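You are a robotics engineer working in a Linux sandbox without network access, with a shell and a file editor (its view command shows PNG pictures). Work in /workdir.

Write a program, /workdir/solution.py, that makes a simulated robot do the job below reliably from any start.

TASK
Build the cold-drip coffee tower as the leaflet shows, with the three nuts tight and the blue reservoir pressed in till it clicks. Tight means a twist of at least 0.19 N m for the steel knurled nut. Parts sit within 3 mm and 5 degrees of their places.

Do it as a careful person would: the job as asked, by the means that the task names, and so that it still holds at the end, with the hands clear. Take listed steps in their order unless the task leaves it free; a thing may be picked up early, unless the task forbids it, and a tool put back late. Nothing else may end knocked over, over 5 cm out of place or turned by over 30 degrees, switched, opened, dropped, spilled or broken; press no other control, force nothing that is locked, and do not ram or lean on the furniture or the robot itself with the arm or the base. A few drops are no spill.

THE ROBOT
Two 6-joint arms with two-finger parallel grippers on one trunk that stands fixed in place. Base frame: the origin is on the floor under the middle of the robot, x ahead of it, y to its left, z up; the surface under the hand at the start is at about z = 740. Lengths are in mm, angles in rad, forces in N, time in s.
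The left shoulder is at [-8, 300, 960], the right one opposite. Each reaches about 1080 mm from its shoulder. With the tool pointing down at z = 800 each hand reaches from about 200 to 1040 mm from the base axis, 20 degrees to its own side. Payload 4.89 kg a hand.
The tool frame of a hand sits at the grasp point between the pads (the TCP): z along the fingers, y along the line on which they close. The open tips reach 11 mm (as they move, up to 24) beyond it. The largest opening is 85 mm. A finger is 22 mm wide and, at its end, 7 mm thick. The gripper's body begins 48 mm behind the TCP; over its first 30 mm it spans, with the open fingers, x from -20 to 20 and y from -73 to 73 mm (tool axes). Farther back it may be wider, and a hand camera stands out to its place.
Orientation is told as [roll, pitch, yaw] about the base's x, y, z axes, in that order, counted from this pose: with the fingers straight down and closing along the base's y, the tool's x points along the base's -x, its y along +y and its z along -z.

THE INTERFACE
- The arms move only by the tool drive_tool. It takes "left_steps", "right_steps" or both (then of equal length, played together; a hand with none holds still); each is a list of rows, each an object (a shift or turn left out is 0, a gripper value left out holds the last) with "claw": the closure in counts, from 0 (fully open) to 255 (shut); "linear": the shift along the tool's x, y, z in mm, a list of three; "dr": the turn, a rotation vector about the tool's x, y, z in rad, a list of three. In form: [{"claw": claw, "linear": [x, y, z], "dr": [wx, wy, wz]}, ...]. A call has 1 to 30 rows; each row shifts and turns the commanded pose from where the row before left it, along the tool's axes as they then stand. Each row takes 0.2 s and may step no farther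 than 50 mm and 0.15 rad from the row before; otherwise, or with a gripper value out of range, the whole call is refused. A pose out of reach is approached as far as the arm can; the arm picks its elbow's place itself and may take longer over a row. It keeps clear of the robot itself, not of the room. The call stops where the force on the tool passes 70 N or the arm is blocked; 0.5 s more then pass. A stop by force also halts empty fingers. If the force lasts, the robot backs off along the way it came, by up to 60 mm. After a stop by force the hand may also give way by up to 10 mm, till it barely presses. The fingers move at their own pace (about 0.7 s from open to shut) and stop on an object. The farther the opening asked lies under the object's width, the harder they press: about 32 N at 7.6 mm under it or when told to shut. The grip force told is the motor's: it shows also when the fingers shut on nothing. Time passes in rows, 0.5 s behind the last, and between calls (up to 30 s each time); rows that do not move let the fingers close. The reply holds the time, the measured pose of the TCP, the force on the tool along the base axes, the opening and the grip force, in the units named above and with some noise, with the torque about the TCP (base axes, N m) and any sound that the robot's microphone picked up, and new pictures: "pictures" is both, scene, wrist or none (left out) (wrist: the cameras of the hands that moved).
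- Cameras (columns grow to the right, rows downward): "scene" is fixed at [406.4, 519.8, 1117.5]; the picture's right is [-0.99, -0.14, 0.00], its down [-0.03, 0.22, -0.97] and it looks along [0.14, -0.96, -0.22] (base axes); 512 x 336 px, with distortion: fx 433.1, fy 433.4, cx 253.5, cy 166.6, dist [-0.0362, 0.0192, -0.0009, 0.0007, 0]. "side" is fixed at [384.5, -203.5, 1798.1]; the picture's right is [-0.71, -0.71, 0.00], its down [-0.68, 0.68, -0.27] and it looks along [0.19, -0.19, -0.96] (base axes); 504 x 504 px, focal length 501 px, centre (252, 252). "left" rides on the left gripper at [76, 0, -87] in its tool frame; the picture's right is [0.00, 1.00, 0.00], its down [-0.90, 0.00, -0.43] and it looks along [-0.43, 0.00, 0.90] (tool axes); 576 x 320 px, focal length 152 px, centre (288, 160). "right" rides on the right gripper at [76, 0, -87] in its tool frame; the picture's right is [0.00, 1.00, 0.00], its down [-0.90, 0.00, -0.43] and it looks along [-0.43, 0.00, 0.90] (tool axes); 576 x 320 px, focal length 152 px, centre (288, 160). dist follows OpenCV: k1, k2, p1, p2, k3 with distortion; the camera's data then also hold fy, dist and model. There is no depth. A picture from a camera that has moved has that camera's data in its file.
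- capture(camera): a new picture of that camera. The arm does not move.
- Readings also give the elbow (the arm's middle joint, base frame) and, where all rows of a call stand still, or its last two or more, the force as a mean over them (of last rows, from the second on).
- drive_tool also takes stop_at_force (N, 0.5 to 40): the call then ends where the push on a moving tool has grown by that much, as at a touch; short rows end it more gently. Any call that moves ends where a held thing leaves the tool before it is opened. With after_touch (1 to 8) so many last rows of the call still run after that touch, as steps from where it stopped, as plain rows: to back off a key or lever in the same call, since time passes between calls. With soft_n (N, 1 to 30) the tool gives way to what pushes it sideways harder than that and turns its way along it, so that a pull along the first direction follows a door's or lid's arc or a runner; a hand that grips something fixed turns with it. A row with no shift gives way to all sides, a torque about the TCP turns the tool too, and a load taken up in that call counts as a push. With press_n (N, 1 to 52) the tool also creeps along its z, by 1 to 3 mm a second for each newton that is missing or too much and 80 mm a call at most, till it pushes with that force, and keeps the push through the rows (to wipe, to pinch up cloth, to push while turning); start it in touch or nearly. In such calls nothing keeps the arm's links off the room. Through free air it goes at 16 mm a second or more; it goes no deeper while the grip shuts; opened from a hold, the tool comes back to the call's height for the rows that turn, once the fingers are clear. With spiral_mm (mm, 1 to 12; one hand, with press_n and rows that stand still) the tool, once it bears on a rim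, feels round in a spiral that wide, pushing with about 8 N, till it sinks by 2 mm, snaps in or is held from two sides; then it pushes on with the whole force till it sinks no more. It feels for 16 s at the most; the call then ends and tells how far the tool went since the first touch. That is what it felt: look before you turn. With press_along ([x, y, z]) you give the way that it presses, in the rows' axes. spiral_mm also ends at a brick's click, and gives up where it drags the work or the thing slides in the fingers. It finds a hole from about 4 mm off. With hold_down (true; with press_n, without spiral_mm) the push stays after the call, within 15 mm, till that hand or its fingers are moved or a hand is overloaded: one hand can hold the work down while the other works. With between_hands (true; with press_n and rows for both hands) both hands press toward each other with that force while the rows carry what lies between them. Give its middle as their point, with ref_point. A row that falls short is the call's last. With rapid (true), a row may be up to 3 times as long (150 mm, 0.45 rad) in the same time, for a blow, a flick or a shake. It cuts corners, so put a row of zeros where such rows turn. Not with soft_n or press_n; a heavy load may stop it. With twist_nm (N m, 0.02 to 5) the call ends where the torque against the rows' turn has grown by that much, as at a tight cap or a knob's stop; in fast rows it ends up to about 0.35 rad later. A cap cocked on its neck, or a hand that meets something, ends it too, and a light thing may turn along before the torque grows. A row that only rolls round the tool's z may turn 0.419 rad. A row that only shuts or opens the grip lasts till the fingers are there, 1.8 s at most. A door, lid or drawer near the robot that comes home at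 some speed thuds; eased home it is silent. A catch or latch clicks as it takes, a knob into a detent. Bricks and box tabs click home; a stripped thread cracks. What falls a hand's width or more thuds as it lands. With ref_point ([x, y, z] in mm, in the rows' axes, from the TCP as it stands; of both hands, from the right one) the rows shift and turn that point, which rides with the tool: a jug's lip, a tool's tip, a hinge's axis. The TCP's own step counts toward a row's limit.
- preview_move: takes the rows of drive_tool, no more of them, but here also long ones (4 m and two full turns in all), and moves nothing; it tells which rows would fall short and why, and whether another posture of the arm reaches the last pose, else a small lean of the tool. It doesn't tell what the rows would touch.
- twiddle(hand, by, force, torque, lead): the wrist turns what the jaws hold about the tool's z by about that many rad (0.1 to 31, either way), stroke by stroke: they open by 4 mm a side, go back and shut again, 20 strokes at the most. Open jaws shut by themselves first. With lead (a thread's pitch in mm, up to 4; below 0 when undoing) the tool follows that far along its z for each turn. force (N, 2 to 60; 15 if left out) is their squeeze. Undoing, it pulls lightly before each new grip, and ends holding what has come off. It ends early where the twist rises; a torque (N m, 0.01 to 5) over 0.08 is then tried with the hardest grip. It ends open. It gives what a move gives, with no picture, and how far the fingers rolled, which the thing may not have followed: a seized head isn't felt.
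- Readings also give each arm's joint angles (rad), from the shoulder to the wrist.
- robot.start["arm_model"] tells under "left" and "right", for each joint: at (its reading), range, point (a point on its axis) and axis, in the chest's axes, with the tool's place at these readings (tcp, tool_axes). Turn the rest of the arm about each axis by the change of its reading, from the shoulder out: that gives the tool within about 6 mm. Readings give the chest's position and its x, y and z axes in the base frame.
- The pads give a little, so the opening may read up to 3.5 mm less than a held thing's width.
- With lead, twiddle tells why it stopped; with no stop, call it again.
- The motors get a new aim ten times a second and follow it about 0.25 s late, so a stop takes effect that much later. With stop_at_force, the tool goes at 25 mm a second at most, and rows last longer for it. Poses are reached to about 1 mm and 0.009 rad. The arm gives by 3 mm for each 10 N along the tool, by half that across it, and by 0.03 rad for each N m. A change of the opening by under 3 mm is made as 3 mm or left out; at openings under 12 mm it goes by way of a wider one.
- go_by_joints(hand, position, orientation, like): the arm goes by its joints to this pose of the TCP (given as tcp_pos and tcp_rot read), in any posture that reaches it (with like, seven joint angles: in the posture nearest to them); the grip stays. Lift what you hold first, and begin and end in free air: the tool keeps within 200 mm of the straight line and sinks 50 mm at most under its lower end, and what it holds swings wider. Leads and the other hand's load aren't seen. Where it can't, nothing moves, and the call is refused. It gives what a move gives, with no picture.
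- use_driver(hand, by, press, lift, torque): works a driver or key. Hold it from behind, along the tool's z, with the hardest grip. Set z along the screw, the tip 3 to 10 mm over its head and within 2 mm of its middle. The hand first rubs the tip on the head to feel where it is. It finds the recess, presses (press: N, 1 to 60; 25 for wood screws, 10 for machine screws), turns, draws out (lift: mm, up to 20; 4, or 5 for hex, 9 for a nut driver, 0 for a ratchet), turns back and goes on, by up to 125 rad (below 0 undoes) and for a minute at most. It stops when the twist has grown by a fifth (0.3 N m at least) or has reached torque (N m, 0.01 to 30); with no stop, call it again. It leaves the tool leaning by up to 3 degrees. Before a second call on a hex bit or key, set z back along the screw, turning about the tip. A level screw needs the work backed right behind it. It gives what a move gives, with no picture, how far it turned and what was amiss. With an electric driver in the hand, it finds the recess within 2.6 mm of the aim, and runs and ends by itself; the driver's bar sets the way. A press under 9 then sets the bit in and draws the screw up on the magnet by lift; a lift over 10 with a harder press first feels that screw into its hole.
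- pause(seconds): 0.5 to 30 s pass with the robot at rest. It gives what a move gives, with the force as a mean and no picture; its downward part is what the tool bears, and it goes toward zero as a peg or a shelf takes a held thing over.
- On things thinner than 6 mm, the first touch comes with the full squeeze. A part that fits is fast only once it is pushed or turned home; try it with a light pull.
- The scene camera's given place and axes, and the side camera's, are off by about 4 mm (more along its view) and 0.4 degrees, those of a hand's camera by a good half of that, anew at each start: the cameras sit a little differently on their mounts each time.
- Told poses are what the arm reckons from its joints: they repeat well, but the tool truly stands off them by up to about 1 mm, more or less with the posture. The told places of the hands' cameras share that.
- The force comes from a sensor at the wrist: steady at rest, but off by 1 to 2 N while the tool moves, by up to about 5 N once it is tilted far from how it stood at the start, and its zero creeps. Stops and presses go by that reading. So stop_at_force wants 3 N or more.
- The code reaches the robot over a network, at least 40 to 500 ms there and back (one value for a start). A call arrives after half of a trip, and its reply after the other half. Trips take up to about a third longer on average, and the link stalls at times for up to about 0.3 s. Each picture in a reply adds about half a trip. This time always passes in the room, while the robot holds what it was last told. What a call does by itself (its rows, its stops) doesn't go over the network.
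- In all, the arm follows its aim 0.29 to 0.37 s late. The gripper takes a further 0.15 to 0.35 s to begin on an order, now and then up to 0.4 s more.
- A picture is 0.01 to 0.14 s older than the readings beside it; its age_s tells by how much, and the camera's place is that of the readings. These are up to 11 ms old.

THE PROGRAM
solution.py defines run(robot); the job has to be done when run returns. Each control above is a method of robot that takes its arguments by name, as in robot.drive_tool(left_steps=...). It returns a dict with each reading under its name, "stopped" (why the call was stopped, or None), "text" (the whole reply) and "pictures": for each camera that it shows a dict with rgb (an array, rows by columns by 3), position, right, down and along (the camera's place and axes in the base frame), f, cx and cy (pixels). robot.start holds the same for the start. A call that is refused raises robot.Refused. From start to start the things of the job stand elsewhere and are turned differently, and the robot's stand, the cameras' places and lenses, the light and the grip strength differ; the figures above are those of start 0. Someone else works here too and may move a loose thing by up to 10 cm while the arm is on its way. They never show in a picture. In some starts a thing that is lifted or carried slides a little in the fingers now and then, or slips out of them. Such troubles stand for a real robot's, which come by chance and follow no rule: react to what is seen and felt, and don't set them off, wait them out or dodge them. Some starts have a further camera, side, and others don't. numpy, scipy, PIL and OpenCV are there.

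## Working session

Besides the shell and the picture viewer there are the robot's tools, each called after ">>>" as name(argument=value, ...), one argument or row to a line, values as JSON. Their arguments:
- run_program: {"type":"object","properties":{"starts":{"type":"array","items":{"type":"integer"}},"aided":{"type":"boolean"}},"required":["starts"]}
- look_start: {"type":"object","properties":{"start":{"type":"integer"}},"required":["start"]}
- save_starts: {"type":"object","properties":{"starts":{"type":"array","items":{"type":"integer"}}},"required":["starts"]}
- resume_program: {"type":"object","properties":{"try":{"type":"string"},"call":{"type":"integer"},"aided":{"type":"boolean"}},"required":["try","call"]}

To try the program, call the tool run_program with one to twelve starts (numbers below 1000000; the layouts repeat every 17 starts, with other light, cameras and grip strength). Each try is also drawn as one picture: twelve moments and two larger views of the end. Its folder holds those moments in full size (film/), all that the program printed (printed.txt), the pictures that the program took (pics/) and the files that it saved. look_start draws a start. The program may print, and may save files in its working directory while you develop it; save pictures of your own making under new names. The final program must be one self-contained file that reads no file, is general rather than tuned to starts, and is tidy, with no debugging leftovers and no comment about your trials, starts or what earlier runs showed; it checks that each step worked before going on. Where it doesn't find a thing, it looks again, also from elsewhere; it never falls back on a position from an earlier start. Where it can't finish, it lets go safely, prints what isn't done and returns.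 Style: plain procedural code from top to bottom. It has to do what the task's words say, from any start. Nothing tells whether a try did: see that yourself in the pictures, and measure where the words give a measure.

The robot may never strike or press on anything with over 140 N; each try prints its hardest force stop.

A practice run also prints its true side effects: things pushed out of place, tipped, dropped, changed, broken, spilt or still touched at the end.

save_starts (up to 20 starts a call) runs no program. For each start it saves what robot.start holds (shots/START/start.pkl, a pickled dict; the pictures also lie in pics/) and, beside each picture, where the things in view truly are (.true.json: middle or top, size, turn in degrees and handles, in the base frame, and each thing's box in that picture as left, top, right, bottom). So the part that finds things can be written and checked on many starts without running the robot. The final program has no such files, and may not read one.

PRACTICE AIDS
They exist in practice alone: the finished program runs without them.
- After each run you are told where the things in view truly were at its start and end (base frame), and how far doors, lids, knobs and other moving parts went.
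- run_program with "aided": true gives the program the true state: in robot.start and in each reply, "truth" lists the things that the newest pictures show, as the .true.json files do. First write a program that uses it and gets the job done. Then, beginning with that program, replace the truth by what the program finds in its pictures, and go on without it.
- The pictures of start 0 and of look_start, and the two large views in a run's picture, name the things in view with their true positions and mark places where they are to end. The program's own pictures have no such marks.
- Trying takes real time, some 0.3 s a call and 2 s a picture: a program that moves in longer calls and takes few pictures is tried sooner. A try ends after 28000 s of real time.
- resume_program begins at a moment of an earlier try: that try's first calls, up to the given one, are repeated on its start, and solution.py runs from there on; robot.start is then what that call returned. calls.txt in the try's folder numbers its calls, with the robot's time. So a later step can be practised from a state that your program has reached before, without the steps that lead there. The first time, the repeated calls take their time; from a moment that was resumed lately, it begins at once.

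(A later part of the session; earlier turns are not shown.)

>>> run_program(
  starts=[2,7,8,28,17,18,22,27,31,41,42,36],
  aided=true,
)

```text
start 2: the program ran to its end; ended at 2229 s after 771 calls; force stops 0; side effects: none; picture: runs/019_start2/film.png
truly, at the start (base frame, mm): coffee carafe middle [569.0, -391.0, 776.0], turned 98.0 degrees; copper sleeve middle [471.0, -501.0, 794.0], turned -77.0 degrees; copper sleeve middle [482.0, -547.0, 794.0], turned -77.0 degrees; copper sleeve middle [492.0, -593.0, 794.0], turned -77.0 degrees; three-armed plate middle [890.0, -211.0, 746.0], turned -89.0 degrees; copper sleeve middle [525.0, -489.0, 794.0], turned -77.0 degrees; copper sleeve middle [535.0, -535.0, 794.0], turned -77.0 degrees; copper sleeve middle [546.0, -581.0, 794.0], turned -77.0 degrees; three-armed plate middle [903.0, -419.0, 746.0], turned -86.0 degrees; grounds cylinder middle [903.0, -299.0, 771.0], turned -165.0 degrees; white stone filter middle [614.0, -170.0, 757.0], turned 12.0 degrees; black drip spreader middle [697.0, -574.0, 749.0], turned -103.0 degrees; brass dripper middle [888.0, -591.0, 757.0], turned 10.0 degrees; walnut reservoir cover middle [667.0, -417.0, 754.0], turned 148.0 degrees; steel knurled nut middle [598.0, -587.0, 749.0], turned -149.0 degrees; steel knurled nut middle [605.0, -497.0, 749.0], turned -128.0 degrees
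truly, at the end (base frame, mm): coffee carafe middle [733.0, -245.0, 790.0], turned 96.0 degrees; copper sleeve middle [704.0, -196.0, 804.0], turned -28.0 degrees; copper sleeve middle [705.0, -293.0, 804.0], turned -44.0 degrees; copper sleeve middle [705.0, -293.0, 900.0], turned -51.0 degrees; three-armed plate middle [747.0, -244.0, 948.0], turned -90.0 degrees; copper sleeve middle [789.0, -244.0, 900.0], turned -48.0 degrees; copper sleeve middle [705.0, -196.0, 900.0], turned -15.0 degrees; copper sleeve middle [789.0, -245.0, 804.0], turned 69.0 degrees; three-armed plate middle [748.0, -245.0, 852.0], turned -90.0 degrees; grounds cylinder middle [734.0, -244.0, 873.0], turned -165.0 degrees; white stone filter middle [734.0, -243.0, 879.0], turned -4.0 degrees; black drip spreader middle [734.0, -243.0, 907.0], turned -51.0 degrees; brass dripper middle [884.0, -592.0, 757.0], turned 10.0 degrees; walnut reservoir cover middle [667.0, -417.0, 754.0], turned 148.0 degrees; steel knurled nut middle [705.0, -196.0, 963.0], turned -4.0 degrees; steel knurled nut middle [705.0, -293.0, 963.0], turned -142.0 degrees
carafe: the carafe is not where it was
sleeve: stopped in row 8 (right hand): the held thing left the tool; the commanded pose is now the measured one
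spreader: the spreader is not where it was
spreader: the spreader is not where it was
plate: the plate is not between the fingers
plate: the plate is not between the fingers
plate: the plate is not between the fingers
plate: the plate is not between the fingers
nut: stopped in row 5 (right hand): the held thing left the tool; the commanded pose is now the measured one
dripper: the dripper is not where it was
CRASH SystemExit('dev abort')

start 7: the program ran to its end; ended at 1908 s after 682 calls; force stops 0; side effects: none; picture: runs/019_start7/film.png
truly, at the start (base frame, mm): coffee carafe middle [473.0, -279.0, 776.0], turned -178.0 degrees; copper sleeve middle [362.0, -524.0, 794.0], turned -91.0 degrees; copper sleeve middle [361.0, -571.0, 794.0], turned -91.0 degrees; copper sleeve middle [360.0, -618.0, 794.0], turned -91.0 degrees; three-armed plate middle [798.0, -301.0, 746.0], turned -93.0 degrees; copper sleeve middle [417.0, -525.0, 794.0], turned -91.0 degrees; copper sleeve middle [416.0, -572.0, 794.0], turned -91.0 degrees; copper sleeve middle [415.0, -619.0, 794.0], turned -91.0 degrees; three-armed plate middle [794.0, -476.0, 746.0], turned -83.0 degrees; grounds cylinder middle [773.0, -377.0, 771.0], turned 11.0 degrees; white stone filter middle [361.0, -334.0, 757.0], turned -65.0 degrees; black drip spreader middle [783.0, -619.0, 749.0], turned -60.0 degrees; brass dripper middle [626.0, -645.0, 761.0], turned -103.0 degrees; walnut reservoir cover middle [596.0, -480.0, 754.0], turned -98.0 degrees; steel knurled nut middle [541.0, -418.0, 749.0], turned 92.0 degrees; steel knurled nut middle [514.0, -507.0, 749.0], turned -164.0 degrees
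truly, at the end (base frame, mm): coffee carafe middle [633.0, -295.0, 790.0], turned 169.0 degrees; copper sleeve middle [605.0, -344.0, 804.0], turned 0.0 degrees; copper sleeve middle [606.0, -344.0, 900.0], turned -46.0 degrees; copper sleeve middle [605.0, -247.0, 900.0], turned -22.0 degrees; three-armed plate middle [648.0, -295.0, 948.0], turned -89.0 degrees; copper sleeve middle [604.0, -247.0, 804.0], turned -1.0 degrees; copper sleeve middle [689.0, -295.0, 804.0], turned 70.0 degrees; copper sleeve middle [690.0, -295.0, 900.0], turned -45.0 degrees; three-armed plate middle [647.0, -296.0, 852.0], turned -89.0 degrees; grounds cylinder middle [633.0, -295.0, 873.0], turned 11.0 degrees; white stone filter middle [634.0, -295.0, 879.0], turned -52.0 degrees; black drip spreader middle [633.0, -295.0, 907.0], turned 38.0 degrees; brass dripper middle [634.0, -296.0, 951.0], turned -57.0 degrees; walnut reservoir cover middle [634.0, -296.0, 1046.0], turned -82.0 degrees; steel knurled nut middle [606.0, -344.0, 963.0], turned 86.0 degrees; steel knurled nut middle [605.0, -247.0, 963.0], turned -154.0 degrees
carafe: the carafe is not where it was
spreader: stopped in row 2 (right hand): the held thing left the tool; the commanded pose is now the measured one
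reservoir: the fingers met something at the reservoir
reservoir: the fingers met something at the reservoir
The tower is built.

start 8: the program ran to its end; ended at 2089 s after 845 calls; force stops 0; side effects: none; picture: runs/019_start8/film.png
truly, at the start (base frame, mm): coffee carafe middle [553.0, -471.0, 776.0], turned 6.0 degrees; copper sleeve middle [408.0, -513.0, 794.0], turned -90.0 degrees; copper sleeve middle [408.0, -560.0, 794.0], turned -90.0 degrees; copper sleeve middle [408.0, -607.0, 794.0], turned -90.0 degrees; three-armed plate middle [796.0, -288.0, 746.0], turned -103.0 degrees; copper sleeve middle [463.0, -513.0, 794.0], turned -90.0 degrees; copper sleeve middle [463.0, -560.0, 794.0], turned -90.0 degrees; copper sleeve middle [463.0, -607.0, 794.0], turned -90.0 degrees; three-armed plate middle [796.0, -491.0, 746.0], turned -77.0 degrees; grounds cylinder middle [815.0, -374.0, 771.0], turned 37.0 degrees; white stone filter middle [483.0, -308.0, 757.0], turned 128.0 degrees; black drip spreader middle [445.0, -442.0, 749.0], turned 43.0 degrees; brass dripper middle [803.0, -630.0, 761.0], turned -116.0 degrees; walnut reservoir cover middle [540.0, -601.0, 754.0], turned -124.0 degrees; steel knurled nut middle [399.0, -359.0, 749.0], turned -80.0 degrees; steel knurled nut middle [337.0, -636.0, 749.0], turned 169.0 degrees
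truly, at the end (base frame, mm): coffee carafe middle [633.0, -294.0, 790.0], turned 1.0 degrees; copper sleeve middle [689.0, -295.0, 804.0], turned -16.0 degrees; copper sleeve middle [606.0, -343.0, 900.0], turned -54.0 degrees; copper sleeve middle [605.0, -247.0, 900.0], turned -45.0 degrees; three-armed plate middle [626.0, -283.0, 948.0], turned 31.0 degrees; copper sleeve middle [606.0, -344.0, 804.0], turned -49.0 degrees; copper sleeve middle [689.0, -295.0, 900.0], turned -45.0 degrees; copper sleeve middle [604.0, -247.0, 804.0], turned -90.0 degrees; three-armed plate middle [647.0, -295.0, 852.0], turned -90.0 degrees; grounds cylinder middle [633.0, -295.0, 873.0], turned 34.0 degrees; white stone filter middle [633.0, -295.0, 879.0], turned 125.0 degrees; black drip spreader middle [632.0, -295.0, 907.0], turned 78.0 degrees; brass dripper middle [634.0, -295.0, 951.0], turned -55.0 degrees; walnut reservoir cover middle [633.0, -295.0, 1046.0], turned -100.0 degrees; steel knurled nut middle [689.0, -295.0, 963.0], turned -93.0 degrees; steel knurled nut middle [605.0, -343.0, 963.0], turned -141.0 degrees
carafe: the carafe is not between the fingers
sleeve: the sleeve is not where it was
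nut: the nut finds no way in
cover: stopped in row 8 (right hand): the held thing left the tool; the commanded pose is now the measured one
The tower is built.

start 28: the program ran to its end; ended at 2145 s after 722 calls; force stops 0; side effects: none; picture: runs/019_start28/film.png
truly, at the start (base frame, mm): coffee carafe middle [336.0, -330.0, 776.0], turned -172.0 degrees; copper sleeve middle [330.0, -447.0, 794.0], turned -72.0 degrees; copper sleeve middle [344.0, -492.0, 794.0], turned -72.0 degrees; copper sleeve middle [358.0, -537.0, 794.0], turned -72.0 degrees; three-armed plate middle [804.0, -203.0, 746.0], turned -76.0 degrees; copper sleeve middle [382.0, -431.0, 794.0], turned -72.0 degrees; copper sleeve middle [396.0, -475.0, 794.0], turned -72.0 degrees; copper sleeve middle [411.0, -520.0, 794.0], turned -72.0 degrees; three-armed plate middle [801.0, -386.0, 746.0], turned -83.0 degrees; grounds cylinder middle [562.0, -518.0, 771.0], turned 87.0 degrees; white stone filter middle [502.0, -278.0, 757.0], turned -88.0 degrees; black drip spreader middle [421.0, -236.0, 749.0], turned -76.0 degrees; brass dripper middle [558.0, -450.0, 761.0], turned -19.0 degrees; walnut reservoir cover middle [597.0, -362.0, 754.0], turned 55.0 degrees; steel knurled nut middle [483.0, -507.0, 749.0], turned 32.0 degrees; steel knurled nut middle [448.0, -343.0, 749.0], turned 23.0 degrees
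truly, at the end (base frame, mm): coffee carafe middle [633.0, -192.0, 790.0], turned -141.0 degrees; copper sleeve middle [605.0, -145.0, 900.0], turned -27.0 degrees; copper sleeve middle [604.0, -145.0, 804.0], turned 35.0 degrees; copper sleeve middle [607.0, -242.0, 804.0], turned 43.0 degrees; three-armed plate middle [626.0, -181.0, 852.0], turned 31.0 degrees; copper sleeve middle [689.0, -192.0, 900.0], turned -41.0 degrees; copper sleeve middle [606.0, -242.0, 900.0], turned -6.0 degrees; copper sleeve middle [689.0, -192.0, 804.0], turned 92.0 degrees; three-armed plate middle [648.0, -192.0, 948.0], turned -89.0 degrees; grounds cylinder middle [634.0, -193.0, 873.0], turned 162.0 degrees; white stone filter middle [634.0, -194.0, 879.0], turned -85.0 degrees; black drip spreader middle [634.0, -192.0, 907.0], turned -90.0 degrees; brass dripper middle [634.0, -192.0, 951.0], turned 23.0 degrees; walnut reservoir cover middle [634.0, -193.0, 1046.0], turned 86.0 degrees; steel knurled nut middle [690.0, -192.0, 963.0], turned 70.0 degrees; steel knurled nut middle [606.0, -242.0, 963.0], turned 7.0 degrees
plate: the reservoir has shifted so that the hand has no room
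The tower is built.

start 17: the program ran to its end; ended at 1404 s after 502 calls; force stops 0; side effects: none; picture: runs/019_start17/film.png
truly, at the start (base frame, mm): coffee carafe middle [478.0, -241.0, 776.0], turned -156.0 degrees; copper sleeve middle [377.0, -506.0, 794.0], turned -100.0 degrees; copper sleeve middle [370.0, -553.0, 794.0], turned -100.0 degrees; copper sleeve middle [362.0, -599.0, 794.0], turned -100.0 degrees; three-armed plate middle [799.0, -274.0, 746.0], turned -4.0 degrees; copper sleeve middle [432.0, -516.0, 794.0], turned -100.0 degrees; copper sleeve middle [424.0, -562.0, 794.0], turned -100.0 degrees; copper sleeve middle [416.0, -608.0, 794.0], turned -100.0 degrees; three-armed plate middle [816.0, -467.0, 746.0], turned -92.0 degrees; grounds cylinder middle [541.0, -438.0, 771.0], turned -109.0 degrees; white stone filter middle [503.0, -530.0, 757.0], turned -71.0 degrees; black drip spreader middle [558.0, -622.0, 749.0], turned -128.0 degrees; brass dripper middle [745.0, -620.0, 761.0], turned 59.0 degrees; walnut reservoir cover middle [586.0, -529.0, 754.0], turned -72.0 degrees; steel knurled nut middle [460.0, -659.0, 749.0], turned 174.0 degrees; steel knurled nut middle [445.0, -380.0, 749.0], turned 60.0 degrees
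truly, at the end (base frame, mm): coffee carafe middle [633.0, -295.0, 790.0], turned -156.0 degrees; copper sleeve middle [689.0, -294.0, 804.0], turned -11.0 degrees; copper sleeve middle [689.0, -294.0, 900.0], turned -55.0 degrees; copper sleeve middle [605.0, -246.0, 804.0], turned 4.0 degrees; three-armed plate middle [648.0, -294.0, 852.0], turned -90.0 degrees; copper sleeve middle [607.0, -343.0, 900.0], turned -69.0 degrees; copper sleeve middle [606.0, -246.0, 900.0], turned -55.0 degrees; copper sleeve middle [606.0, -343.0, 804.0], turned -16.0 degrees; three-armed plate middle [649.0, -294.0, 948.0], turned -90.0 degrees; grounds cylinder middle [634.0, -294.0, 873.0], turned -94.0 degrees; white stone filter middle [635.0, -295.0, 879.0], turned -39.0 degrees; black drip spreader middle [634.0, -295.0, 907.0], turned -8.0 degrees; brass dripper middle [745.0, -620.0, 761.0], turned 59.0 degrees; walnut reservoir cover middle [586.0, -529.0, 754.0], turned -72.0 degrees; steel knurled nut middle [460.0, -659.0, 749.0], turned 174.0 degrees; steel knurled nut middle [690.0, -294.0, 963.0], turned 41.0 degrees
CRASH ValueError('operands could not be broadcast together with shapes (143,140) (142,140) ')

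start 18: the program ran to its end; ended at 2112 s after 686 calls; force stops 0; side effects: none; picture: runs/019_start18/film.png
truly, at the start (base frame, mm): coffee carafe middle [398.0, -250.0, 776.0], turned -30.0 degrees; copper sleeve middle [253.0, -434.0, 794.0], turned -91.0 degrees; copper sleeve middle [252.0, -481.0, 794.0], turned -91.0 degrees; copper sleeve middle [251.0, -528.0, 794.0], turned -91.0 degrees; three-armed plate middle [699.0, -196.0, 746.0], turned -74.0 degrees; copper sleeve middle [308.0, -435.0, 794.0], turned -91.0 degrees; copper sleeve middle [307.0, -482.0, 794.0], turned -91.0 degrees; copper sleeve middle [306.0, -528.0, 794.0], turned -91.0 degrees; three-armed plate middle [696.0, -376.0, 746.0], turned -83.0 degrees; grounds cylinder middle [683.0, -451.0, 771.0], turned 136.0 degrees; white stone filter middle [252.0, -303.0, 757.0], turned -92.0 degrees; black drip spreader middle [510.0, -481.0, 749.0], turned -58.0 degrees; brass dripper middle [722.0, -531.0, 761.0], turned 4.0 degrees; walnut reservoir cover middle [508.0, -325.0, 754.0], turned -26.0 degrees; steel knurled nut middle [430.0, -459.0, 749.0], turned -22.0 degrees; steel knurled nut middle [485.0, -405.0, 749.0], turned -117.0 degrees
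truly, at the end (base frame, mm): coffee carafe middle [532.0, -195.0, 790.0], turned -31.0 degrees; copper sleeve middle [504.0, -243.0, 804.0], turned 89.0 degrees; copper sleeve middle [504.0, -243.0, 900.0], turned -68.0 degrees; copper sleeve middle [505.0, -146.0, 804.0], turned 76.0 degrees; three-armed plate middle [526.0, -183.0, 852.0], turned 30.0 degrees; copper sleeve middle [504.0, -146.0, 900.0], turned -56.0 degrees; copper sleeve middle [589.0, -195.0, 900.0], turned 37.0 degrees; copper sleeve middle [589.0, -194.0, 804.0], turned 112.0 degrees; three-armed plate middle [547.0, -194.0, 948.0], turned -91.0 degrees; grounds cylinder middle [533.0, -196.0, 873.0], turned -119.0 degrees; white stone filter middle [532.0, -195.0, 879.0], turned 177.0 degrees; black drip spreader middle [532.0, -196.0, 907.0], turned 46.0 degrees; brass dripper middle [532.0, -195.0, 951.0], turned 105.0 degrees; walnut reservoir cover middle [532.0, -195.0, 1046.0], turned 19.0 degrees; steel knurled nut middle [505.0, -243.0, 963.0], turned -39.0 degrees; steel knurled nut middle [505.0, -146.0, 963.0], turned -115.0 degrees
The tower is built.

start 22: the program ran to its end; ended at 34 s after 23 calls; force stops 0; side effects: none; picture: runs/019_start22/film.png
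truly, at the start (base frame, mm): coffee carafe middle [750.0, -364.0, 776.0], turned -96.0 degrees; copper sleeve middle [502.0, -424.0, 794.0], turned -98.0 degrees; copper sleeve middle [496.0, -471.0, 794.0], turned -98.0 degrees; copper sleeve middle [489.0, -517.0, 794.0], turned -98.0 degrees; three-armed plate middle [958.0, -205.0, 746.0], turned -92.0 degrees; copper sleeve middle [557.0, -432.0, 794.0], turned -98.0 degrees; copper sleeve middle [550.0, -478.0, 794.0], turned -98.0 degrees; copper sleeve middle [544.0, -525.0, 794.0], turned -98.0 degrees; three-armed plate middle [956.0, -381.0, 746.0], turned -95.0 degrees; grounds cylinder middle [906.0, -437.0, 783.0], turned -53.0 degrees; white stone filter middle [649.0, -167.0, 757.0], turned 114.0 degrees; black drip spreader middle [628.0, -509.0, 749.0], turned 150.0 degrees; brass dripper middle [749.0, -475.0, 761.0], turned 110.0 degrees; walnut reservoir cover middle [566.0, -326.0, 754.0], turned -66.0 degrees; steel knurled nut middle [676.0, -363.0, 749.0], turned -59.0 degrees; steel knurled nut middle [478.0, -280.0, 749.0], turned 21.0 degrees
truly, at the end (base frame, mm): coffee carafe middle [750.0, -364.0, 776.0], turned -96.0 degrees; copper sleeve middle [502.0, -424.0, 794.0], turned -98.0 degrees; copper sleeve middle [496.0, -471.0, 794.0], turned -98.0 degrees; copper sleeve middle [489.0, -517.0, 794.0], turned -98.0 degrees; three-armed plate middle [958.0, -205.0, 746.0], turned -92.0 degrees; copper sleeve middle [557.0, -432.0, 794.0], turned -98.0 degrees; copper sleeve middle [550.0, -478.0, 794.0], turned -98.0 degrees; copper sleeve middle [544.0, -525.0, 794.0], turned -98.0 degrees; three-armed plate middle [956.0, -381.0, 746.0], turned -95.0 degrees; grounds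 cylinder middle [906.0, -437.0, 783.0], turned -53.0 degrees; white stone filter middle [649.0, -167.0, 757.0], turned 114.0 degrees; black drip spreader middle [628.0, -509.0, 749.0], turned 150.0 degrees; brass dripper middle [749.0, -475.0, 761.0], turned 110.0 degrees; walnut reservoir cover middle [566.0, -326.0, 754.0], turned -66.0 degrees; steel knurled nut middle [676.0, -363.0, 749.0], turned -59.0 degrees; steel knurled nut middle [478.0, -280.0, 749.0], turned 21.0 degrees
CRASH ValueError('operands could not be broadcast together with shapes (315,310) (314,310) ')

start 27: the program ran to its end; ended at 1822 s after 638 calls; force stops 0; side effects: none; picture: runs/019_start27/film.png
truly, at the start (base frame, mm): coffee carafe middle [676.0, -369.0, 776.0], turned -83.0 degrees; copper sleeve middle [451.0, -485.0, 794.0], turned -82.0 degrees; copper sleeve middle [458.0, -532.0, 794.0], turned -82.0 degrees; copper sleeve middle [464.0, -578.0, 794.0], turned -82.0 degrees; three-armed plate middle [897.0, -270.0, 746.0], turned 1.0 degrees; copper sleeve middle [506.0, -477.0, 794.0], turned -82.0 degrees; copper sleeve middle [512.0, -524.0, 794.0], turned -82.0 degrees; copper sleeve middle [519.0, -570.0, 794.0], turned -82.0 degrees; three-armed plate middle [902.0, -408.0, 746.0], turned -90.0 degrees; grounds cylinder middle [564.0, -254.0, 771.0], turned -109.0 degrees; white stone filter middle [606.0, -388.0, 757.0], turned -86.0 degrees; black drip spreader middle [531.0, -342.0, 749.0], turned -32.0 degrees; brass dripper middle [574.0, -486.0, 761.0], turned 168.0 degrees; walnut reservoir cover middle [667.0, -463.0, 754.0], turned -70.0 degrees; steel knurled nut middle [456.0, -403.0, 749.0], turned -9.0 degrees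; steel knurled nut middle [906.0, -575.0, 749.0], turned 165.0 degrees
truly, at the end (base frame, mm): coffee carafe middle [733.0, -245.0, 790.0], turned -68.0 degrees; copper sleeve middle [704.0, -197.0, 804.0], turned -22.0 degrees; copper sleeve middle [789.0, -244.0, 900.0], turned -38.0 degrees; copper sleeve middle [706.0, -294.0, 804.0], turned -8.0 degrees; three-armed plate middle [726.0, -232.0, 948.0], turned 31.0 degrees; copper sleeve middle [704.0, -197.0, 900.0], turned -37.0 degrees; copper sleeve middle [705.0, -293.0, 900.0], turned -52.0 degrees; copper sleeve middle [789.0, -244.0, 804.0], turned 38.0 degrees; three-armed plate middle [747.0, -244.0, 852.0], turned -90.0 degrees; grounds cylinder middle [734.0, -245.0, 873.0], turned -109.0 degrees; white stone filter middle [733.0, -245.0, 879.0], turned -73.0 degrees; black drip spreader middle [734.0, -245.0, 907.0], turned -31.0 degrees; brass dripper middle [734.0, -245.0, 951.0], turned -173.0 degrees; walnut reservoir cover middle [734.0, -245.0, 1046.0], turned -55.0 degrees; steel knurled nut middle [789.0, -244.0, 963.0], turned -22.0 degrees; steel knurled nut middle [705.0, -293.0, 963.0], turned -158.0 degrees
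The tower is built.

start 31: the program did not end by itself; ended at 38 s after 27 calls; force stops 0; side effects: none; picture: runs/019_start31/film.png
truly, at the start (base frame, mm): coffee carafe middle [439.0, -358.0, 776.0], turned 158.0 degrees; copper sleeve middle [311.0, -477.0, 794.0], turned -98.0 degrees; copper sleeve middle [304.0, -524.0, 794.0], turned -98.0 degrees; copper sleeve middle [297.0, -570.0, 794.0], turned -98.0 degrees; three-armed plate middle [748.0, -240.0, 746.0], turned -83.0 degrees; copper sleeve middle [365.0, -485.0, 794.0], turned -98.0 degrees; copper sleeve middle [358.0, -532.0, 794.0], turned -98.0 degrees; copper sleeve middle [351.0, -578.0, 794.0], turned -98.0 degrees; three-armed plate middle [746.0, -393.0, 746.0], turned -95.0 degrees; grounds cylinder middle [433.0, -460.0, 771.0], turned 69.0 degrees; white stone filter middle [514.0, -569.0, 757.0], turned -83.0 degrees; black drip spreader middle [382.0, -251.0, 749.0], turned 24.0 degrees; brass dripper middle [778.0, -574.0, 761.0], turned -125.0 degrees; walnut reservoir cover middle [528.0, -463.0, 754.0], turned 179.0 degrees; steel knurled nut middle [799.0, -500.0, 749.0], turned 24.0 degrees; steel knurled nut middle [707.0, -512.0, 749.0], turned -50.0 degrees
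truly, at the end (base frame, mm): coffee carafe middle [439.0, -358.0, 776.0], turned 158.0 degrees; copper sleeve middle [311.0, -477.0, 794.0], turned -98.0 degrees; copper sleeve middle [304.0, -524.0, 794.0], turned -98.0 degrees; copper sleeve middle [297.0, -570.0, 794.0], turned -98.0 degrees; three-armed plate middle [748.0, -240.0, 746.0], turned -83.0 degrees; copper sleeve middle [365.0, -485.0, 794.0], turned -98.0 degrees; copper sleeve middle [358.0, -532.0, 794.0], turned -98.0 degrees; copper sleeve middle [351.0, -578.0, 794.0], turned -98.0 degrees; three-armed plate middle [746.0, -393.0, 746.0], turned -95.0 degrees; grounds cylinder middle [433.0, -460.0, 771.0], turned 69.0 degrees; white stone filter middle [514.0, -569.0, 757.0], turned -83.0 degrees; black drip spreader middle [382.0, -251.0, 749.0], turned 24.0 degrees; brass dripper middle [778.0, -574.0, 761.0], turned -125.0 degrees; walnut reservoir cover middle [528.0, -463.0, 754.0], turned 179.0 degrees; steel knurled nut middle [799.0, -500.0, 749.0], turned 24.0 degrees; steel knurled nut middle [707.0, -512.0, 749.0], turned -50.0 degrees

start 41: the program ran to its end; ended at 1773 s after 624 calls; force stops 0; side effects: none; picture: runs/019_start41/film.png
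truly, at the start (base frame, mm): coffee carafe middle [473.0, -279.0, 776.0], turned -178.0 degrees; copper sleeve middle [362.0, -524.0, 794.0], turned -91.0 degrees; copper sleeve middle [361.0, -571.0, 794.0], turned -91.0 degrees; copper sleeve middle [360.0, -618.0, 794.0], turned -91.0 degrees; three-armed plate middle [798.0, -301.0, 746.0], turned -93.0 degrees; copper sleeve middle [417.0, -525.0, 794.0], turned -91.0 degrees; copper sleeve middle [416.0, -572.0, 794.0], turned -91.0 degrees; copper sleeve middle [415.0, -619.0, 794.0], turned -91.0 degrees; three-armed plate middle [794.0, -476.0, 746.0], turned -83.0 degrees; grounds cylinder middle [773.0, -377.0, 771.0], turned 11.0 degrees; white stone filter middle [361.0, -334.0, 757.0], turned -65.0 degrees; black drip spreader middle [783.0, -619.0, 749.0], turned -60.0 degrees; brass dripper middle [626.0, -645.0, 761.0], turned -103.0 degrees; walnut reservoir cover middle [596.0, -480.0, 754.0], turned -98.0 degrees; steel knurled nut middle [541.0, -418.0, 749.0], turned 92.0 degrees; steel knurled nut middle [514.0, -507.0, 749.0], turned -164.0 degrees
truly, at the end (base frame, mm): coffee carafe middle [633.0, -294.0, 790.0], turned -177.0 degrees; copper sleeve middle [605.0, -343.0, 804.0], turned 0.0 degrees; copper sleeve middle [605.0, -343.0, 900.0], turned -46.0 degrees; copper sleeve middle [689.0, -294.0, 900.0], turned -19.0 degrees; three-armed plate middle [647.0, -294.0, 948.0], turned -89.0 degrees; copper sleeve middle [604.0, -247.0, 804.0], turned -1.0 degrees; copper sleeve middle [689.0, -294.0, 804.0], turned 71.0 degrees; copper sleeve middle [605.0, -246.0, 900.0], turned -31.0 degrees; three-armed plate middle [646.0, -294.0, 852.0], turned -90.0 degrees; grounds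 cylinder middle [633.0, -294.0, 873.0], turned 12.0 degrees; white stone filter middle [633.0, -294.0, 879.0], turned -51.0 degrees; black drip spreader middle [633.0, -294.0, 907.0], turned 16.0 degrees; brass dripper middle [633.0, -295.0, 951.0], turned -57.0 degrees; walnut reservoir cover middle [634.0, -295.0, 1046.0], turned -82.0 degrees; steel knurled nut middle [604.0, -246.0, 963.0], turned 86.0 degrees; steel knurled nut middle [689.0, -294.0, 963.0], turned -158.0 degrees
reservoir: the fingers met something at the reservoir
The tower is built.

start 42: the program ran to its end; ended at 1664 s after 644 calls; force stops 0; side effects: none; picture: runs/019_start42/film.png
truly, at the start (base frame, mm): coffee carafe middle [553.0, -471.0, 776.0], turned 6.0 degrees; copper sleeve middle [408.0, -513.0, 794.0], turned -90.0 degrees; copper sleeve middle [408.0, -560.0, 794.0], turned -90.0 degrees; copper sleeve middle [408.0, -607.0, 794.0], turned -90.0 degrees; three-armed plate middle [796.0, -288.0, 746.0], turned -103.0 degrees; copper sleeve middle [463.0, -513.0, 794.0], turned -90.0 degrees; copper sleeve middle [463.0, -560.0, 794.0], turned -90.0 degrees; copper sleeve middle [463.0, -607.0, 794.0], turned -90.0 degrees; three-armed plate middle [796.0, -491.0, 746.0], turned -77.0 degrees; grounds cylinder middle [815.0, -374.0, 771.0], turned 37.0 degrees; white stone filter middle [483.0, -308.0, 757.0], turned 128.0 degrees; black drip spreader middle [445.0, -442.0, 749.0], turned 43.0 degrees; brass dripper middle [803.0, -630.0, 761.0], turned -116.0 degrees; walnut reservoir cover middle [540.0, -601.0, 754.0], turned -124.0 degrees; steel knurled nut middle [399.0, -359.0, 749.0], turned -80.0 degrees; steel knurled nut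 middle [337.0, -636.0, 749.0], turned 169.0 degrees
truly, at the end (base frame, mm): coffee carafe middle [633.0, -295.0, 790.0], turned 20.0 degrees; copper sleeve middle [605.0, -343.0, 804.0], turned -17.0 degrees; copper sleeve middle [605.0, -343.0, 900.0], turned -45.0 degrees; copper sleeve middle [605.0, -247.0, 804.0], turned -17.0 degrees; three-armed plate middle [627.0, -283.0, 948.0], turned 30.0 degrees; copper sleeve middle [689.0, -295.0, 900.0], turned -61.0 degrees; copper sleeve middle [605.0, -246.0, 900.0], turned -45.0 degrees; copper sleeve middle [689.0, -295.0, 804.0], turned -90.0 degrees; three-armed plate middle [648.0, -295.0, 852.0], turned -90.0 degrees; grounds cylinder middle [634.0, -295.0, 873.0], turned 37.0 degrees; white stone filter middle [635.0, -295.0, 879.0], turned 125.0 degrees; black drip spreader middle [634.0, -295.0, 907.0], turned 73.0 degrees; brass dripper middle [634.0, -295.0, 951.0], turned -57.0 degrees; walnut reservoir cover middle [633.0, -295.0, 1046.0], turned -95.0 degrees; steel knurled nut middle [689.0, -295.0, 963.0], turned -93.0 degrees; steel knurled nut middle [605.0, -343.0, 963.0], turned -132.0 degrees
The tower is built.

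start 36: the program ran to its end; ended at 2062 s after 665 calls; force stops 0; side effects: none; picture: runs/019_start36/film.png
truly, at the start (base frame, mm): coffee carafe middle [569.0, -391.0, 776.0], turned 98.0 degrees; copper sleeve middle [471.0, -501.0, 794.0], turned -77.0 degrees; copper sleeve middle [482.0, -547.0, 794.0], turned -77.0 degrees; copper sleeve middle [492.0, -593.0, 794.0], turned -77.0 degrees; three-armed plate middle [890.0, -211.0, 746.0], turned -89.0 degrees; copper sleeve middle [525.0, -489.0, 794.0], turned -77.0 degrees; copper sleeve middle [535.0, -535.0, 794.0], turned -77.0 degrees; copper sleeve middle [546.0, -581.0, 794.0], turned -77.0 degrees; three-armed plate middle [903.0, -419.0, 746.0], turned -86.0 degrees; grounds cylinder middle [903.0, -299.0, 771.0], turned -165.0 degrees; white stone filter middle [614.0, -170.0, 757.0], turned 12.0 degrees; black drip spreader middle [697.0, -574.0, 749.0], turned -103.0 degrees; brass dripper middle [888.0, -591.0, 757.0], turned 10.0 degrees; walnut reservoir cover middle [667.0, -417.0, 754.0], turned 148.0 degrees; steel knurled nut middle [598.0, -587.0, 749.0], turned -149.0 degrees; steel knurled nut middle [605.0, -497.0, 749.0], turned -128.0 degrees
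truly, at the end (base frame, mm): coffee carafe middle [732.0, -244.0, 790.0], turned 113.0 degrees; copper sleeve middle [704.0, -196.0, 804.0], turned -25.0 degrees; copper sleeve middle [705.0, -196.0, 900.0], turned -30.0 degrees; copper sleeve middle [789.0, -245.0, 804.0], turned 68.0 degrees; three-armed plate middle [747.0, -244.0, 948.0], turned -89.0 degrees; copper sleeve middle [789.0, -244.0, 900.0], turned -47.0 degrees; copper sleeve middle [705.0, -293.0, 900.0], turned -48.0 degrees; copper sleeve middle [705.0, -293.0, 804.0], turned -21.0 degrees; three-armed plate middle [746.0, -244.0, 852.0], turned -90.0 degrees; grounds cylinder middle [732.0, -244.0, 873.0], turned -165.0 degrees; white stone filter middle [731.0, -244.0, 879.0], turned -5.0 degrees; black drip spreader middle [731.0, -243.0, 907.0], turned -43.0 degrees; brass dripper middle [445.0, -187.0, 757.0], turned 135.0 degrees; walnut reservoir cover middle [667.0, -417.0, 754.0], turned 148.0 degrees; steel knurled nut middle [705.0, -293.0, 963.0], turned -67.0 degrees; steel knurled nut middle [705.0, -196.0, 963.0], turned -141.0 degrees
plate: the plate is not between the fingers
plate: the plate is not between the fingers
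nut: the nut is not where it was
dripper: no clear way
dripper: no clear way
dripper: no clear way
dripper: no clear way
dripper: no clear way
dripper: no clear way
dripper: no clear way
CRASH SystemExit('dev abort')
```

```bash
cd /workdir; tail -15 runs/019_start22/log.txt; echo ------; tail -5 runs/019_start31/log.txt; cat runs/019_start31/printed.txt | tail; tail -3 runs/019_start31/calls.txt; ls runs/019_start31
```

```text
sharpness 0.64
CRASH ob))
    ~~~~~~~~~~~^^^^^^^^^^^^^^^^^^^^^^^^^^^^^^^^^^^^^^^^^^^^^^^^^^^^^^^^^^^^^^^^^^^^^^^^^^^^^^^^^^^^^^^^^^^^
  File "solution.py", line 1168, in search_area
    job["things"] += search(views, missing(job), floor, allowed, job["things"], doubted)
                     ~~~~~~^^^^^^^^^^^^^^^^^^^^^^^^^^^^^^^^^^^^^^^^^^^^^^^^^^^^^^^^^^^^^
  File "solution.py", line 1000, in search
    poses += rim_guesses(kind, views, floor, allowed, count, screens) if MADE_OF[kind] in PALE else []
             ~~~~~~~~~~~^^^^^^^^^^^^^^^^^^^^^^^^^^^^^^^^^^^^^^^^^^^^^
  File "solution.py", line 842, in rim_guesses
    match = fftconvolve(votes / (voters + 0.7), pattern, "same").real * np.kron(allowed, np.ones((2, 2)))
            ~~~~~~~~~~~~~~~~~~~~~~~~~~~~~~~~~~~~~~~~~~~~~~~~~~~~~~~~~~^~~~~~~~~~~~~~~~~~~~~~~~~~~~~~~~~~~
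ValueError: operands could not be broadcast together with shapes (315,310) (314,310) 

!! CRASH ValueError('operands could not be broadcast together with shapes (315,310) (314,310) ')
------
sharpness 0.6
25 35.3 s capture
26 37.6 s drive_tool
27 37.9 s capture
calls.txt
film
film.png
log.txt
p000.pkl
p001.pkl
p002.pkl
p003.pkl
p004.pkl
p005.pkl
p006.pkl
p007.pkl
p008.pkl
p009.pkl
p010.pkl
p011.pkl
pics
printed.txt
solution.py
```

```bash
cd /workdir && cat src/35_find.py
```

```text
# ---------------------------------------------------------------- finding things

# Brightness, redness and yellowness against the mat, as logarithms: their means, then the triangle of their spreads.
MATERIALS = {
    "mat": [-0.23, 0.011, -0.007, 0.19, -0.016, 0.010, -0.012, 0.004, 0.012],
    "pine": [-0.18, 0.086, 0.035, 0.14, -0.018, 0.013, -0.013, 0.006, 0.011],
    "wall": [-0.49, 0.062, -0.019, 0.19, -0.007, 0.016, -0.011, 0.018, 0.019],
    "walnut": [-1.05, 0.253, 0.120, 0.20, -0.046, 0.043, -0.059, 0.031, 0.037],
    "sheen": [-0.68, 0.146, -0.002, 0.13, -0.028, 0.022, -0.024, 0.014, 0.016],
    "oak": [-0.83, 0.219, 0.303, 0.22, -0.014, 0.017, -0.035, 0.026, 0.032],
    "copper": [-1.33, 0.592, 0.630, 0.30, -0.100, 0.047, -0.207, 0.074, 0.083],
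    "brass": [-1.18, 0.273, 0.998, 0.32, -0.065, 0.031, -0.271, 0.078, 0.195],
    "black": [-1.48, 0.031, -0.069, 0.28, -0.026, 0.026, -0.028, 0.021, 0.037],
    "blue": [-0.88, -0.279, -0.387, 0.17, 0.040, 0.060, 0.040, 0.040, 0.035],
    "glass": [-0.45, -0.058, -0.081, 0.13, 0.002, 0.027, 0.010, 0.020, 0.021],
    "white": [-0.12, -0.016, -0.075, 0.19, -0.015, 0.010, -0.012, 0.004, 0.013],
    "steel": [-0.53, 0.016, -0.064, 0.28, -0.034, 0.022, -0.045, 0.017, 0.023]}
MADE_OF = {"tower": "walnut", "bar": "oak", "rack": "oak", "reservoir": "blue", "spreader": "black", "dripper": "brass",
           "sleeve": "copper", "plate": "walnut", "cover": "walnut", "carafe": "glass", "cylinder": "glass",
           "filter": "white", "nut": "steel"}
FURNITURE = ("tower", "bar", "rack")
PALE = ("steel", "white", "glass")
CELL, LEVELS = 4.0, 28
LEAST_MATCH, GOOD_MATCH = 0.5, 0.7
# The bench, from where the base is set out: its front edge, the leaflet's foot, the wall and the next kit's near corner.
BENCH_FRONT, LEAFLET_FOOT, WALL, NEIGHBOUR = -350.0, 256.0, -400.0, (-85.0, 127.0)


def floor_grid(low, high, step):
    x, y = np.meshgrid(np.arange(low[0], high[0], step), np.arange(low[1], high[1], step), indexing="ij")
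    return np.stack([x, y, 0 * x + TABLE], -1)


def mat_colour(views, low, high):
    """The colour of the well-lit mat between two corners; most of what lies on it is darker."""
    points = floor_grid(low, high, 8).reshape(-1, 3)
    colours = np.concatenate([sample(view["rgb"], project(view, points))[in_sight(view, points, [])] for view in views])
    brighter = np.argsort(colours.sum(1))[int(0.55 * len(colours)):int(0.9 * len(colours))]
    return np.median(colours[brighter], 0)


def on_bench(home, points):
    """Which points on the table are within this kit's part of the bench."""
    x, y, _ = np.moveaxis(points - home, -1, 0)
    return (x > BENCH_FRONT) & (x < LEAFLET_FOOT) & (y > WALL) & (y < np.where(x < NEIGHBOUR[0], 220, NEIGHBOUR[1]))


def tell_materials(view, mat, home=None):
    """Adds to the view how likely each pixel is to show each material; pale ones are told only against the bench."""
    red, green, blue = np.log((view["rgb"] + 4) / (mat + 4)).transpose(2, 0, 1)
    tint = np.stack([(red + green + blue) / 3, red - green, green - blue], -1)
    odds = {}
    for name, numbers in MATERIALS.items():
        spread = np.zeros((3, 3), np.float32)
        spread[np.tril_indices(3)] = numbers[3:]
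        off = (tint - np.float32(numbers[:3])) @ np.linalg.inv(spread).T
        odds[name] = (1 + (off ** 2).sum(-1) / 5) ** -4 / np.linalg.det(spread)
    total = sum(odds.values()) + 1.5 * odds["mat"] + 0.05
    view["shows"] = {name: odds[name] / total for name in set(MADE_OF.values())}
    view["shows"]["steel"] += view["shows"]["white"]
    view["shows"]["walnut"] += odds["sheen"] / total
    if home is not None:
        pixels = np.stack(np.meshgrid(np.arange(tint.shape[1]), np.arange(tint.shape[0])), -1)
        rays = np.dstack([(pixels - view["middle"]) / view["f"], np.ones(tint.shape[:2])]) @ view["pose"][:3, :3].T
        eye = view["pose"][:3, 3]
        bench = on_bench(home, eye + rays * (TABLE - eye[2]) / np.minimum(rays[..., 2:], -1e-3))
        for name in PALE:
            view["shows"][name] *= bench


def body_points(kind):
    """Points spread through a kind of thing and through a skin of air round it."""
    corners = CREASES[kind][:, 0]
    points = np.random.default_rng(0).uniform(corners.min(0) - 10, corners.max(0) + 10, (40000, 3))
    points = points[points[:, 2] < (30 if kind == "tower" else 100)]
    depth = np.min([distance_to(solid, points) for solid in SOLIDS[kind]], 0)
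    return points[depth < -1.5][:110], points[(depth > 4) & (depth < 9)][:110]


BODIES = {kind: body_points(kind) for kind in SOLIDS}


def lowest(kind, pose):
    return carry(pose, CREASES[kind][:, 0])[:, 2].min()


def resting_tilts(kind):
    """The tilts at which a kind of thing can rest on a flat top."""
    if kind not in STEPS:
        return [0.0]
    profile = np.array([[side * radius, z] for radius, *ends in STEPS[kind] for z in ends for side in (-1, 1)], float)
    faces = ConvexHull(profile).equations
    tilts = np.unique(np.round(np.arccos(-faces[:, 1]), 3))
    return tilts[:2] if kind == "sleeve" else tilts


def resting_poses(kind):
    """The ways that a kind of thing can rest, with its middle over the origin."""
    period = 1 if kind in STEPS else 180 if kind in ("bar", "rack") else 120
    for tilt in list(resting_tilts(kind)) + ([1.05, 2.05] if kind in ("reservoir", "cylinder", "carafe") else []):
        for yaw in range(0, 360, 20) if np.sin(tilt) > 0.01 else range(0, period, 10):
            pose = spun(frame(), yaw) @ frame(axes=turn([0, tilt, 0]))
            middle = middle_of(kind, pose)
            yield shifted(pose, [-middle[0], -middle[1], -lowest(kind, pose)])


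def perches(kind):
    """Heights over the table at which its lowest point may be: on the table, a plate, the rack, the base or the bar."""
    if kind in FURNITURE:
        return [0]
    return [0, 12, 22, 26] + {"reservoir": [14], "carafe": [14], "dripper": [2]}.get(kind, [])


def material_volume(views, material, floor):
    """For each cell over the floor grid, how much the views that show it agree on this material."""
    cells = (floor[None] + CELL * (np.arange(LEVELS) + 0.5)[:, None, None, None] * UP).astype(np.float32)
    votes, voters = 0, 0
    for view in views:
        if "cells" not in view:
            view["cells"] = project(view, cells).astype(np.float32).reshape(-1, floor.shape[1], 2)
        free = view["free"].astype(np.float32)
        votes = votes + cv2.remap(view["shows"][material] * free, view["cells"], None, cv2.INTER_LINEAR)
        voters = voters + cv2.remap(free, view["cells"], None, cv2.INTER_LINEAR)
    return (votes / np.maximum(voters, 2)).reshape(cells.shape[:3])


def guesses(kind, volume, floor, allowed, count):
    """The resting poses that best fill the volume with the thing and leave its skin of air empty."""
    margin, (rows, columns) = 36, allowed.shape
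    padded = np.pad(volume, ((0, 12), (margin, margin), (margin, margin)))
    found = []
    for pose in resting_poses(kind):
        for perch in {height // 12 * 12 for height in perches(kind)}:
            fill = np.zeros(allowed.shape, np.float32)
            for points, weight in zip(BODIES[kind], (1.0, -0.8)):
                points = carry(pose, points) + perch * UP
                cells = np.floor(points[points[:, 2] > 0] / CELL + [0.5, 0.5, 0]).astype(int) + [margin, margin, 0]
                fill += weight / len(cells) * sum(padded[z, x:x + rows, y:y + columns] for x, y, z in cells)
            for _ in range(count + 1):
                x, y = np.unravel_index(np.argmax(fill * allowed), fill.shape)
                guess = shifted(pose, floor[x, y] + perch * UP)
                found.append((fill[x, y] + likeliness(kind, guess), guess))
                fill[max(x - 6, 0):x + 7, max(y - 6, 0):y + 7] = 0
    spots = []
    for fill, pose in sorted(found, key=lambda guess: -guess[0]):
        middle = middle_of(kind, pose)
        spot = next((spot for spot in spots if np.linalg.norm((spot["middle"] - middle)[:2]) < 24), None)
        if spot is None and len(spots) < count + 2 and (len(spots) < count or fill > 0.4 * spots[count - 1]["fill"]):
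            spots.append({"middle": middle, "fill": fill, "poses": [pose]})
        elif spot and fill > 0.75 * spot["fill"] and len(spot["poses"]) < (24 if count == 1 and spot is spots[0] else 8):
            spot["poses"].append(pose)
    return [pose for spot in spots for pose in spot["poses"]]


def rim_guesses(kind, views, floor, allowed, count, solids):
    """The places where the widest rim of a standing thing shows best, whatever its colour."""
    radius, _, top = max(STEPS[kind])
    points, votes, voters = floor_grid(floor[0, 0], floor[-1, -1] + CELL, CELL / 2), 0, 0
    for view in views:
        pixels = project(view, points + top * UP)
        slope = np.dot(np.stack(np.gradient(np.log(sample(view["rgb"], pixels).mean(-1) + 20)), -1), [1, 1j])
        weight = sample(view["free"], pixels, cv2.INTER_NEAREST) * (250 / np.linalg.norm(points - view["pose"][:3, 3], axis=-1)) ** 2
        votes, voters = votes + weight * slope ** 2 / (np.abs(slope) ** 2 + 0.03 ** 2), voters + weight
    spokes = np.add.outer(np.arange(-32, 33, CELL / 2), 1j * np.arange(-32, 33, CELL / 2))
    rings = [np.exp(-0.3 * (np.abs(spokes) - size) ** 2) for size in [radius] + [r for r, z in MOUTHS.get(kind, []) if z == top]]
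    pattern = sum(ring / ring.sum() for ring in rings) * np.exp(-2j * np.angle(spokes))
    match = fftconvolve(votes / (voters + 0.7), pattern, "same").real * np.kron(allowed, np.ones((2, 2)))
    for solid in solids:
        match *= distance_to(solid, points + 3 * UP) > radius / 2
    poses = []
    for _ in range(count + 2):
        x, y = np.unravel_index(np.argmax(match), match.shape)
        poses.append(frame(points[x, y]))
        match[max(x - 8, 0):x + 9, max(y - 8, 0):y + 9] = 0
    return poses


def middle_of(kind, pose):
    return carry(pose, BODIES[kind][0].mean(0) * UP)


def upended(kind, pose):
    return pose @ frame([0, 0, STEPS[kind][-1][2]], POINTING_DOWN)


def likeliness(kind, pose):
    """What speaks for a pose beforehand: things mostly stand the right way up, and tall ones seldom on their heads."""
    if pose[2, 2] < -0.9 and kind in STEPS:
        return 0.07 if kind == "nut" and pose[2, 2] < -0.999 else -0.1
    return 0.1 if pose[2, 2] > 0.999 else 0.0


def differs(kind, one, other):
    """How far, in mm, a thing has to move between two poses, leaving out turns that make no difference."""
    if kind in STEPS:
        ends = np.outer([0, STEPS[kind][-1][2]], UP)
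        rim = STEPS[kind][-1][0] * np.linalg.norm(one[:3, 2] - other[:3, 2])
        return max(np.linalg.norm(carry(one, ends) - carry(other, ends), axis=1).max(), rim)
    corners = CREASES[kind][::7, 0]
    turns = (0, 180) if kind in ("bar", "rack") else (0, 120, 240)
    return min(np.linalg.norm(carry(one, corners) - carry(spun(other, angle), corners), axis=1).max() for angle in turns)


def colour_match(views, kind, pose, screens):
    """How much more the thing's material shows inside its outline than just outside it; a pale one may not show at all."""
    inside, outside = [[0]], [[0]]
    for view in views:
        eye, shows = view["pose"][:3, 3], view["shows"][MADE_OF[kind]]
        points, _, ways = outline(kind, pose, eye)
        beside, off = on_silhouette(kind, pose, eye, points, ways)
        for values, spots in ((inside, carry(pose, BODIES[kind][0])), (outside, beside[off])):
            values.append(sample(shows, project(view, spots[in_sight(view, spots, screens)])))
    inside, outside = np.concatenate(inside), np.concatenate(outside)
    return max(inside.sum() / (len(inside) + 10) - outside.mean(), 0 if MADE_OF[kind] in PALE else -1)


def at_rest(kind, pose):
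    """The pose set exactly on the face and the perch that it nearly rests on; None if it is propped up."""
    tilt = np.arccos(np.clip(pose[2, 2], -1, 1))
    nearest = min(resting_tilts(kind), key=lambda resting: abs(resting - tilt))
    middle = middle_of(kind, pose)
    change = turn((nearest - tilt) * unit(np.cross(UP, pose[:3, 2])))
    level = frame(middle + change @ (pose[:3, 3] - middle), change @ pose[:3, :3])
    drop = min((lowest(kind, level) - TABLE - perch for perch in perches(kind)), key=abs)
    return shifted(level, -drop * UP) if abs(nearest - tilt) < 0.1 and abs(drop) < 3.5 else None


def best_views(views, kind, pose):
    body = carry(pose, BODIES[kind][0])
    worth = [in_sight(view, body, []).mean() / np.linalg.norm(view["pose"][:3, 3] - body[0]) for view in views]
    return [views[index] for index in np.argsort(worth)[:-7:-1]]


def locate(views, kind, guess, screens):
    """Fits a thing near the guess, at rest if that will do; gives its pose and how well it matches the pictures."""
    views, rest, fits = best_views(views, kind, guess), at_rest(kind, guess), []
    if rest is not None:
        fits.append(fit(views, kind, rest, SLIDING, screens))
    if kind not in FURNITURE:
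        pose, score = fit(views, kind, guess, TUMBLING, screens)
        rest = at_rest(kind, pose)
        if rest is None:
            doubt = 0.25 if abs(pose[2, 2]) > 0.98 else 0.06
            fits.append((pose, score - doubt - 0.05 * max(TABLE - 2 - lowest(kind, pose), 0)))
        elif not fits or differs(kind, rest, fits[0][0]) > 1.5:
            fits.append(fit(views, kind, rest, SLIDING, screens, (3, 2)))
    rated = [(pose, score + 0.5 * (colour_match(views, kind, pose, screens) + likeliness(kind, pose))) for pose, score in fits]
    return max(rated, key=lambda result: result[1])


def sharpened(views, kind, rough_poses, screens):
    """The guesses after a rough fit by material, without doubles."""
    poses = []
    for pose in rough_poses:
        standing = kind not in STEPS or abs(pose[2, 2]) > 0.999
        if MADE_OF[kind] not in PALE or not standing:
            pose = fit(best_views(views, kind, pose)[:4], kind, pose, SLIDING if standing else TUMBLING, screens,
                       (9, 9, 6, 4), MADE_OF[kind])[0]
        if all(differs(kind, pose, other) > 5 for other in poses):
            poses.append(pose)
    return poses


def overlap(kind, pose, solids):
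    """The share of a thing that would lie inside these solids."""
    body = BODIES[kind][0]
    body = carry(pose, body[body[:, 2] > SPIGOTS.get(kind, 0)])
    return np.mean(np.min([distance_to(solid, body) for solid in solids] + [np.ones(len(body))], 0) < 0)


def covered_by(view, kind, pose):
    """The pixels of a view that a thing takes up."""
    covered = np.zeros_like(view["open"])
    for solid in solids_at(kind, pose):
        section = ring(12) if solid["round"] else np.array([[1, 1, 0], [1, -1, 0], [-1, -1, 0], [-1, 1, 0]])
        corners = np.concatenate([section - UP, section + UP]) * (solid["half"] + 1.5)
        pixels = project(view, carry(solid["pose"], corners))
        if pixels.max() < 5000:
            cv2.fillConvexPoly(covered, cv2.convexHull(np.round(pixels).astype(np.int32)), 1)
    return covered


def blot_out(views, thing):
    """Marks a thing's pixels as explained; those of a flat one still count for whatever may stand on it."""
    kind = thing["kind"]
    for view in views:
        rest = 1 - covered_by(view, kind, thing["pose"])
        if kind in FURNITURE or kind == "plate":
            for material in {MADE_OF[kind], "walnut"} | ({"steel"} if kind != "plate" else set()):
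                view["shows"][material] = view["shows"][material] * rest
        else:
            view["free"] = view["free"] * rest


def solids_for(things):
    return [solid for thing in things for solid in solids_at(thing["kind"], thing["pose"])]


def in_holders(kind, things):
    """The poses in which the rack or the bar would hold a kind of thing."""
    holder, places, height = ("rack", RACK_PEGS, 12) if kind == "sleeve" else ("bar", BAR_HOLES, 26 - SPIGOTS.get(kind, 0))
    return [shifted(thing["pose"] @ place, height * UP) for thing in things for place in places
            if thing["kind"] == holder and (kind == "sleeve" or kind in SPIGOTS)]


def search(views, wanted, floor, allowed, known, hints=()):
    """Finds the wanted kinds, one after the other, where nothing that is known explains the pictures; weak matches come last."""
    views = [dict(view, free=view["open"], shows=dict(view["shows"])) for view in views]
    found, candidates, wanted = [], [], list(wanted)

    def accept(least):
        for thing in sorted(candidates, key=lambda thing: -thing["score"]):
            if thing["kind"] in wanted and thing["score"] > least \
                    and overlap(thing["kind"], thing["pose"], solids_for(known + found)) < 0.05:
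                found.append(thing)
                wanted.remove(thing["kind"])
                blot_out(views, thing)

    for thing in known:
        blot_out(views, thing)
    for kind in [kind for kind in MADE_OF if kind in wanted]:
        count, screens = wanted.count(kind), solids_for(known + found)
        volume = material_volume(views, MADE_OF[kind], floor)
        poses = sharpened(views, kind, guesses(kind, volume, floor, allowed, count), screens)
        poses += rim_guesses(kind, views, floor, allowed, count, screens) if MADE_OF[kind] in PALE else []
        poses += in_holders(kind, known + found) + [hint["pose"] for hint in hints if hint["kind"] == kind]
        for pose, score in (locate(views, kind, guess, screens) for guess in poses):
            candidates.append({"kind": kind, "pose": pose, "score": score})
        accept(GOOD_MATCH)
    accept(LEAST_MATCH)
    for thing in found: thing["all"] = [(c["pose"], c["score"]) for c in candidates if c["kind"] == thing["kind"]]  # dev
    return found
```

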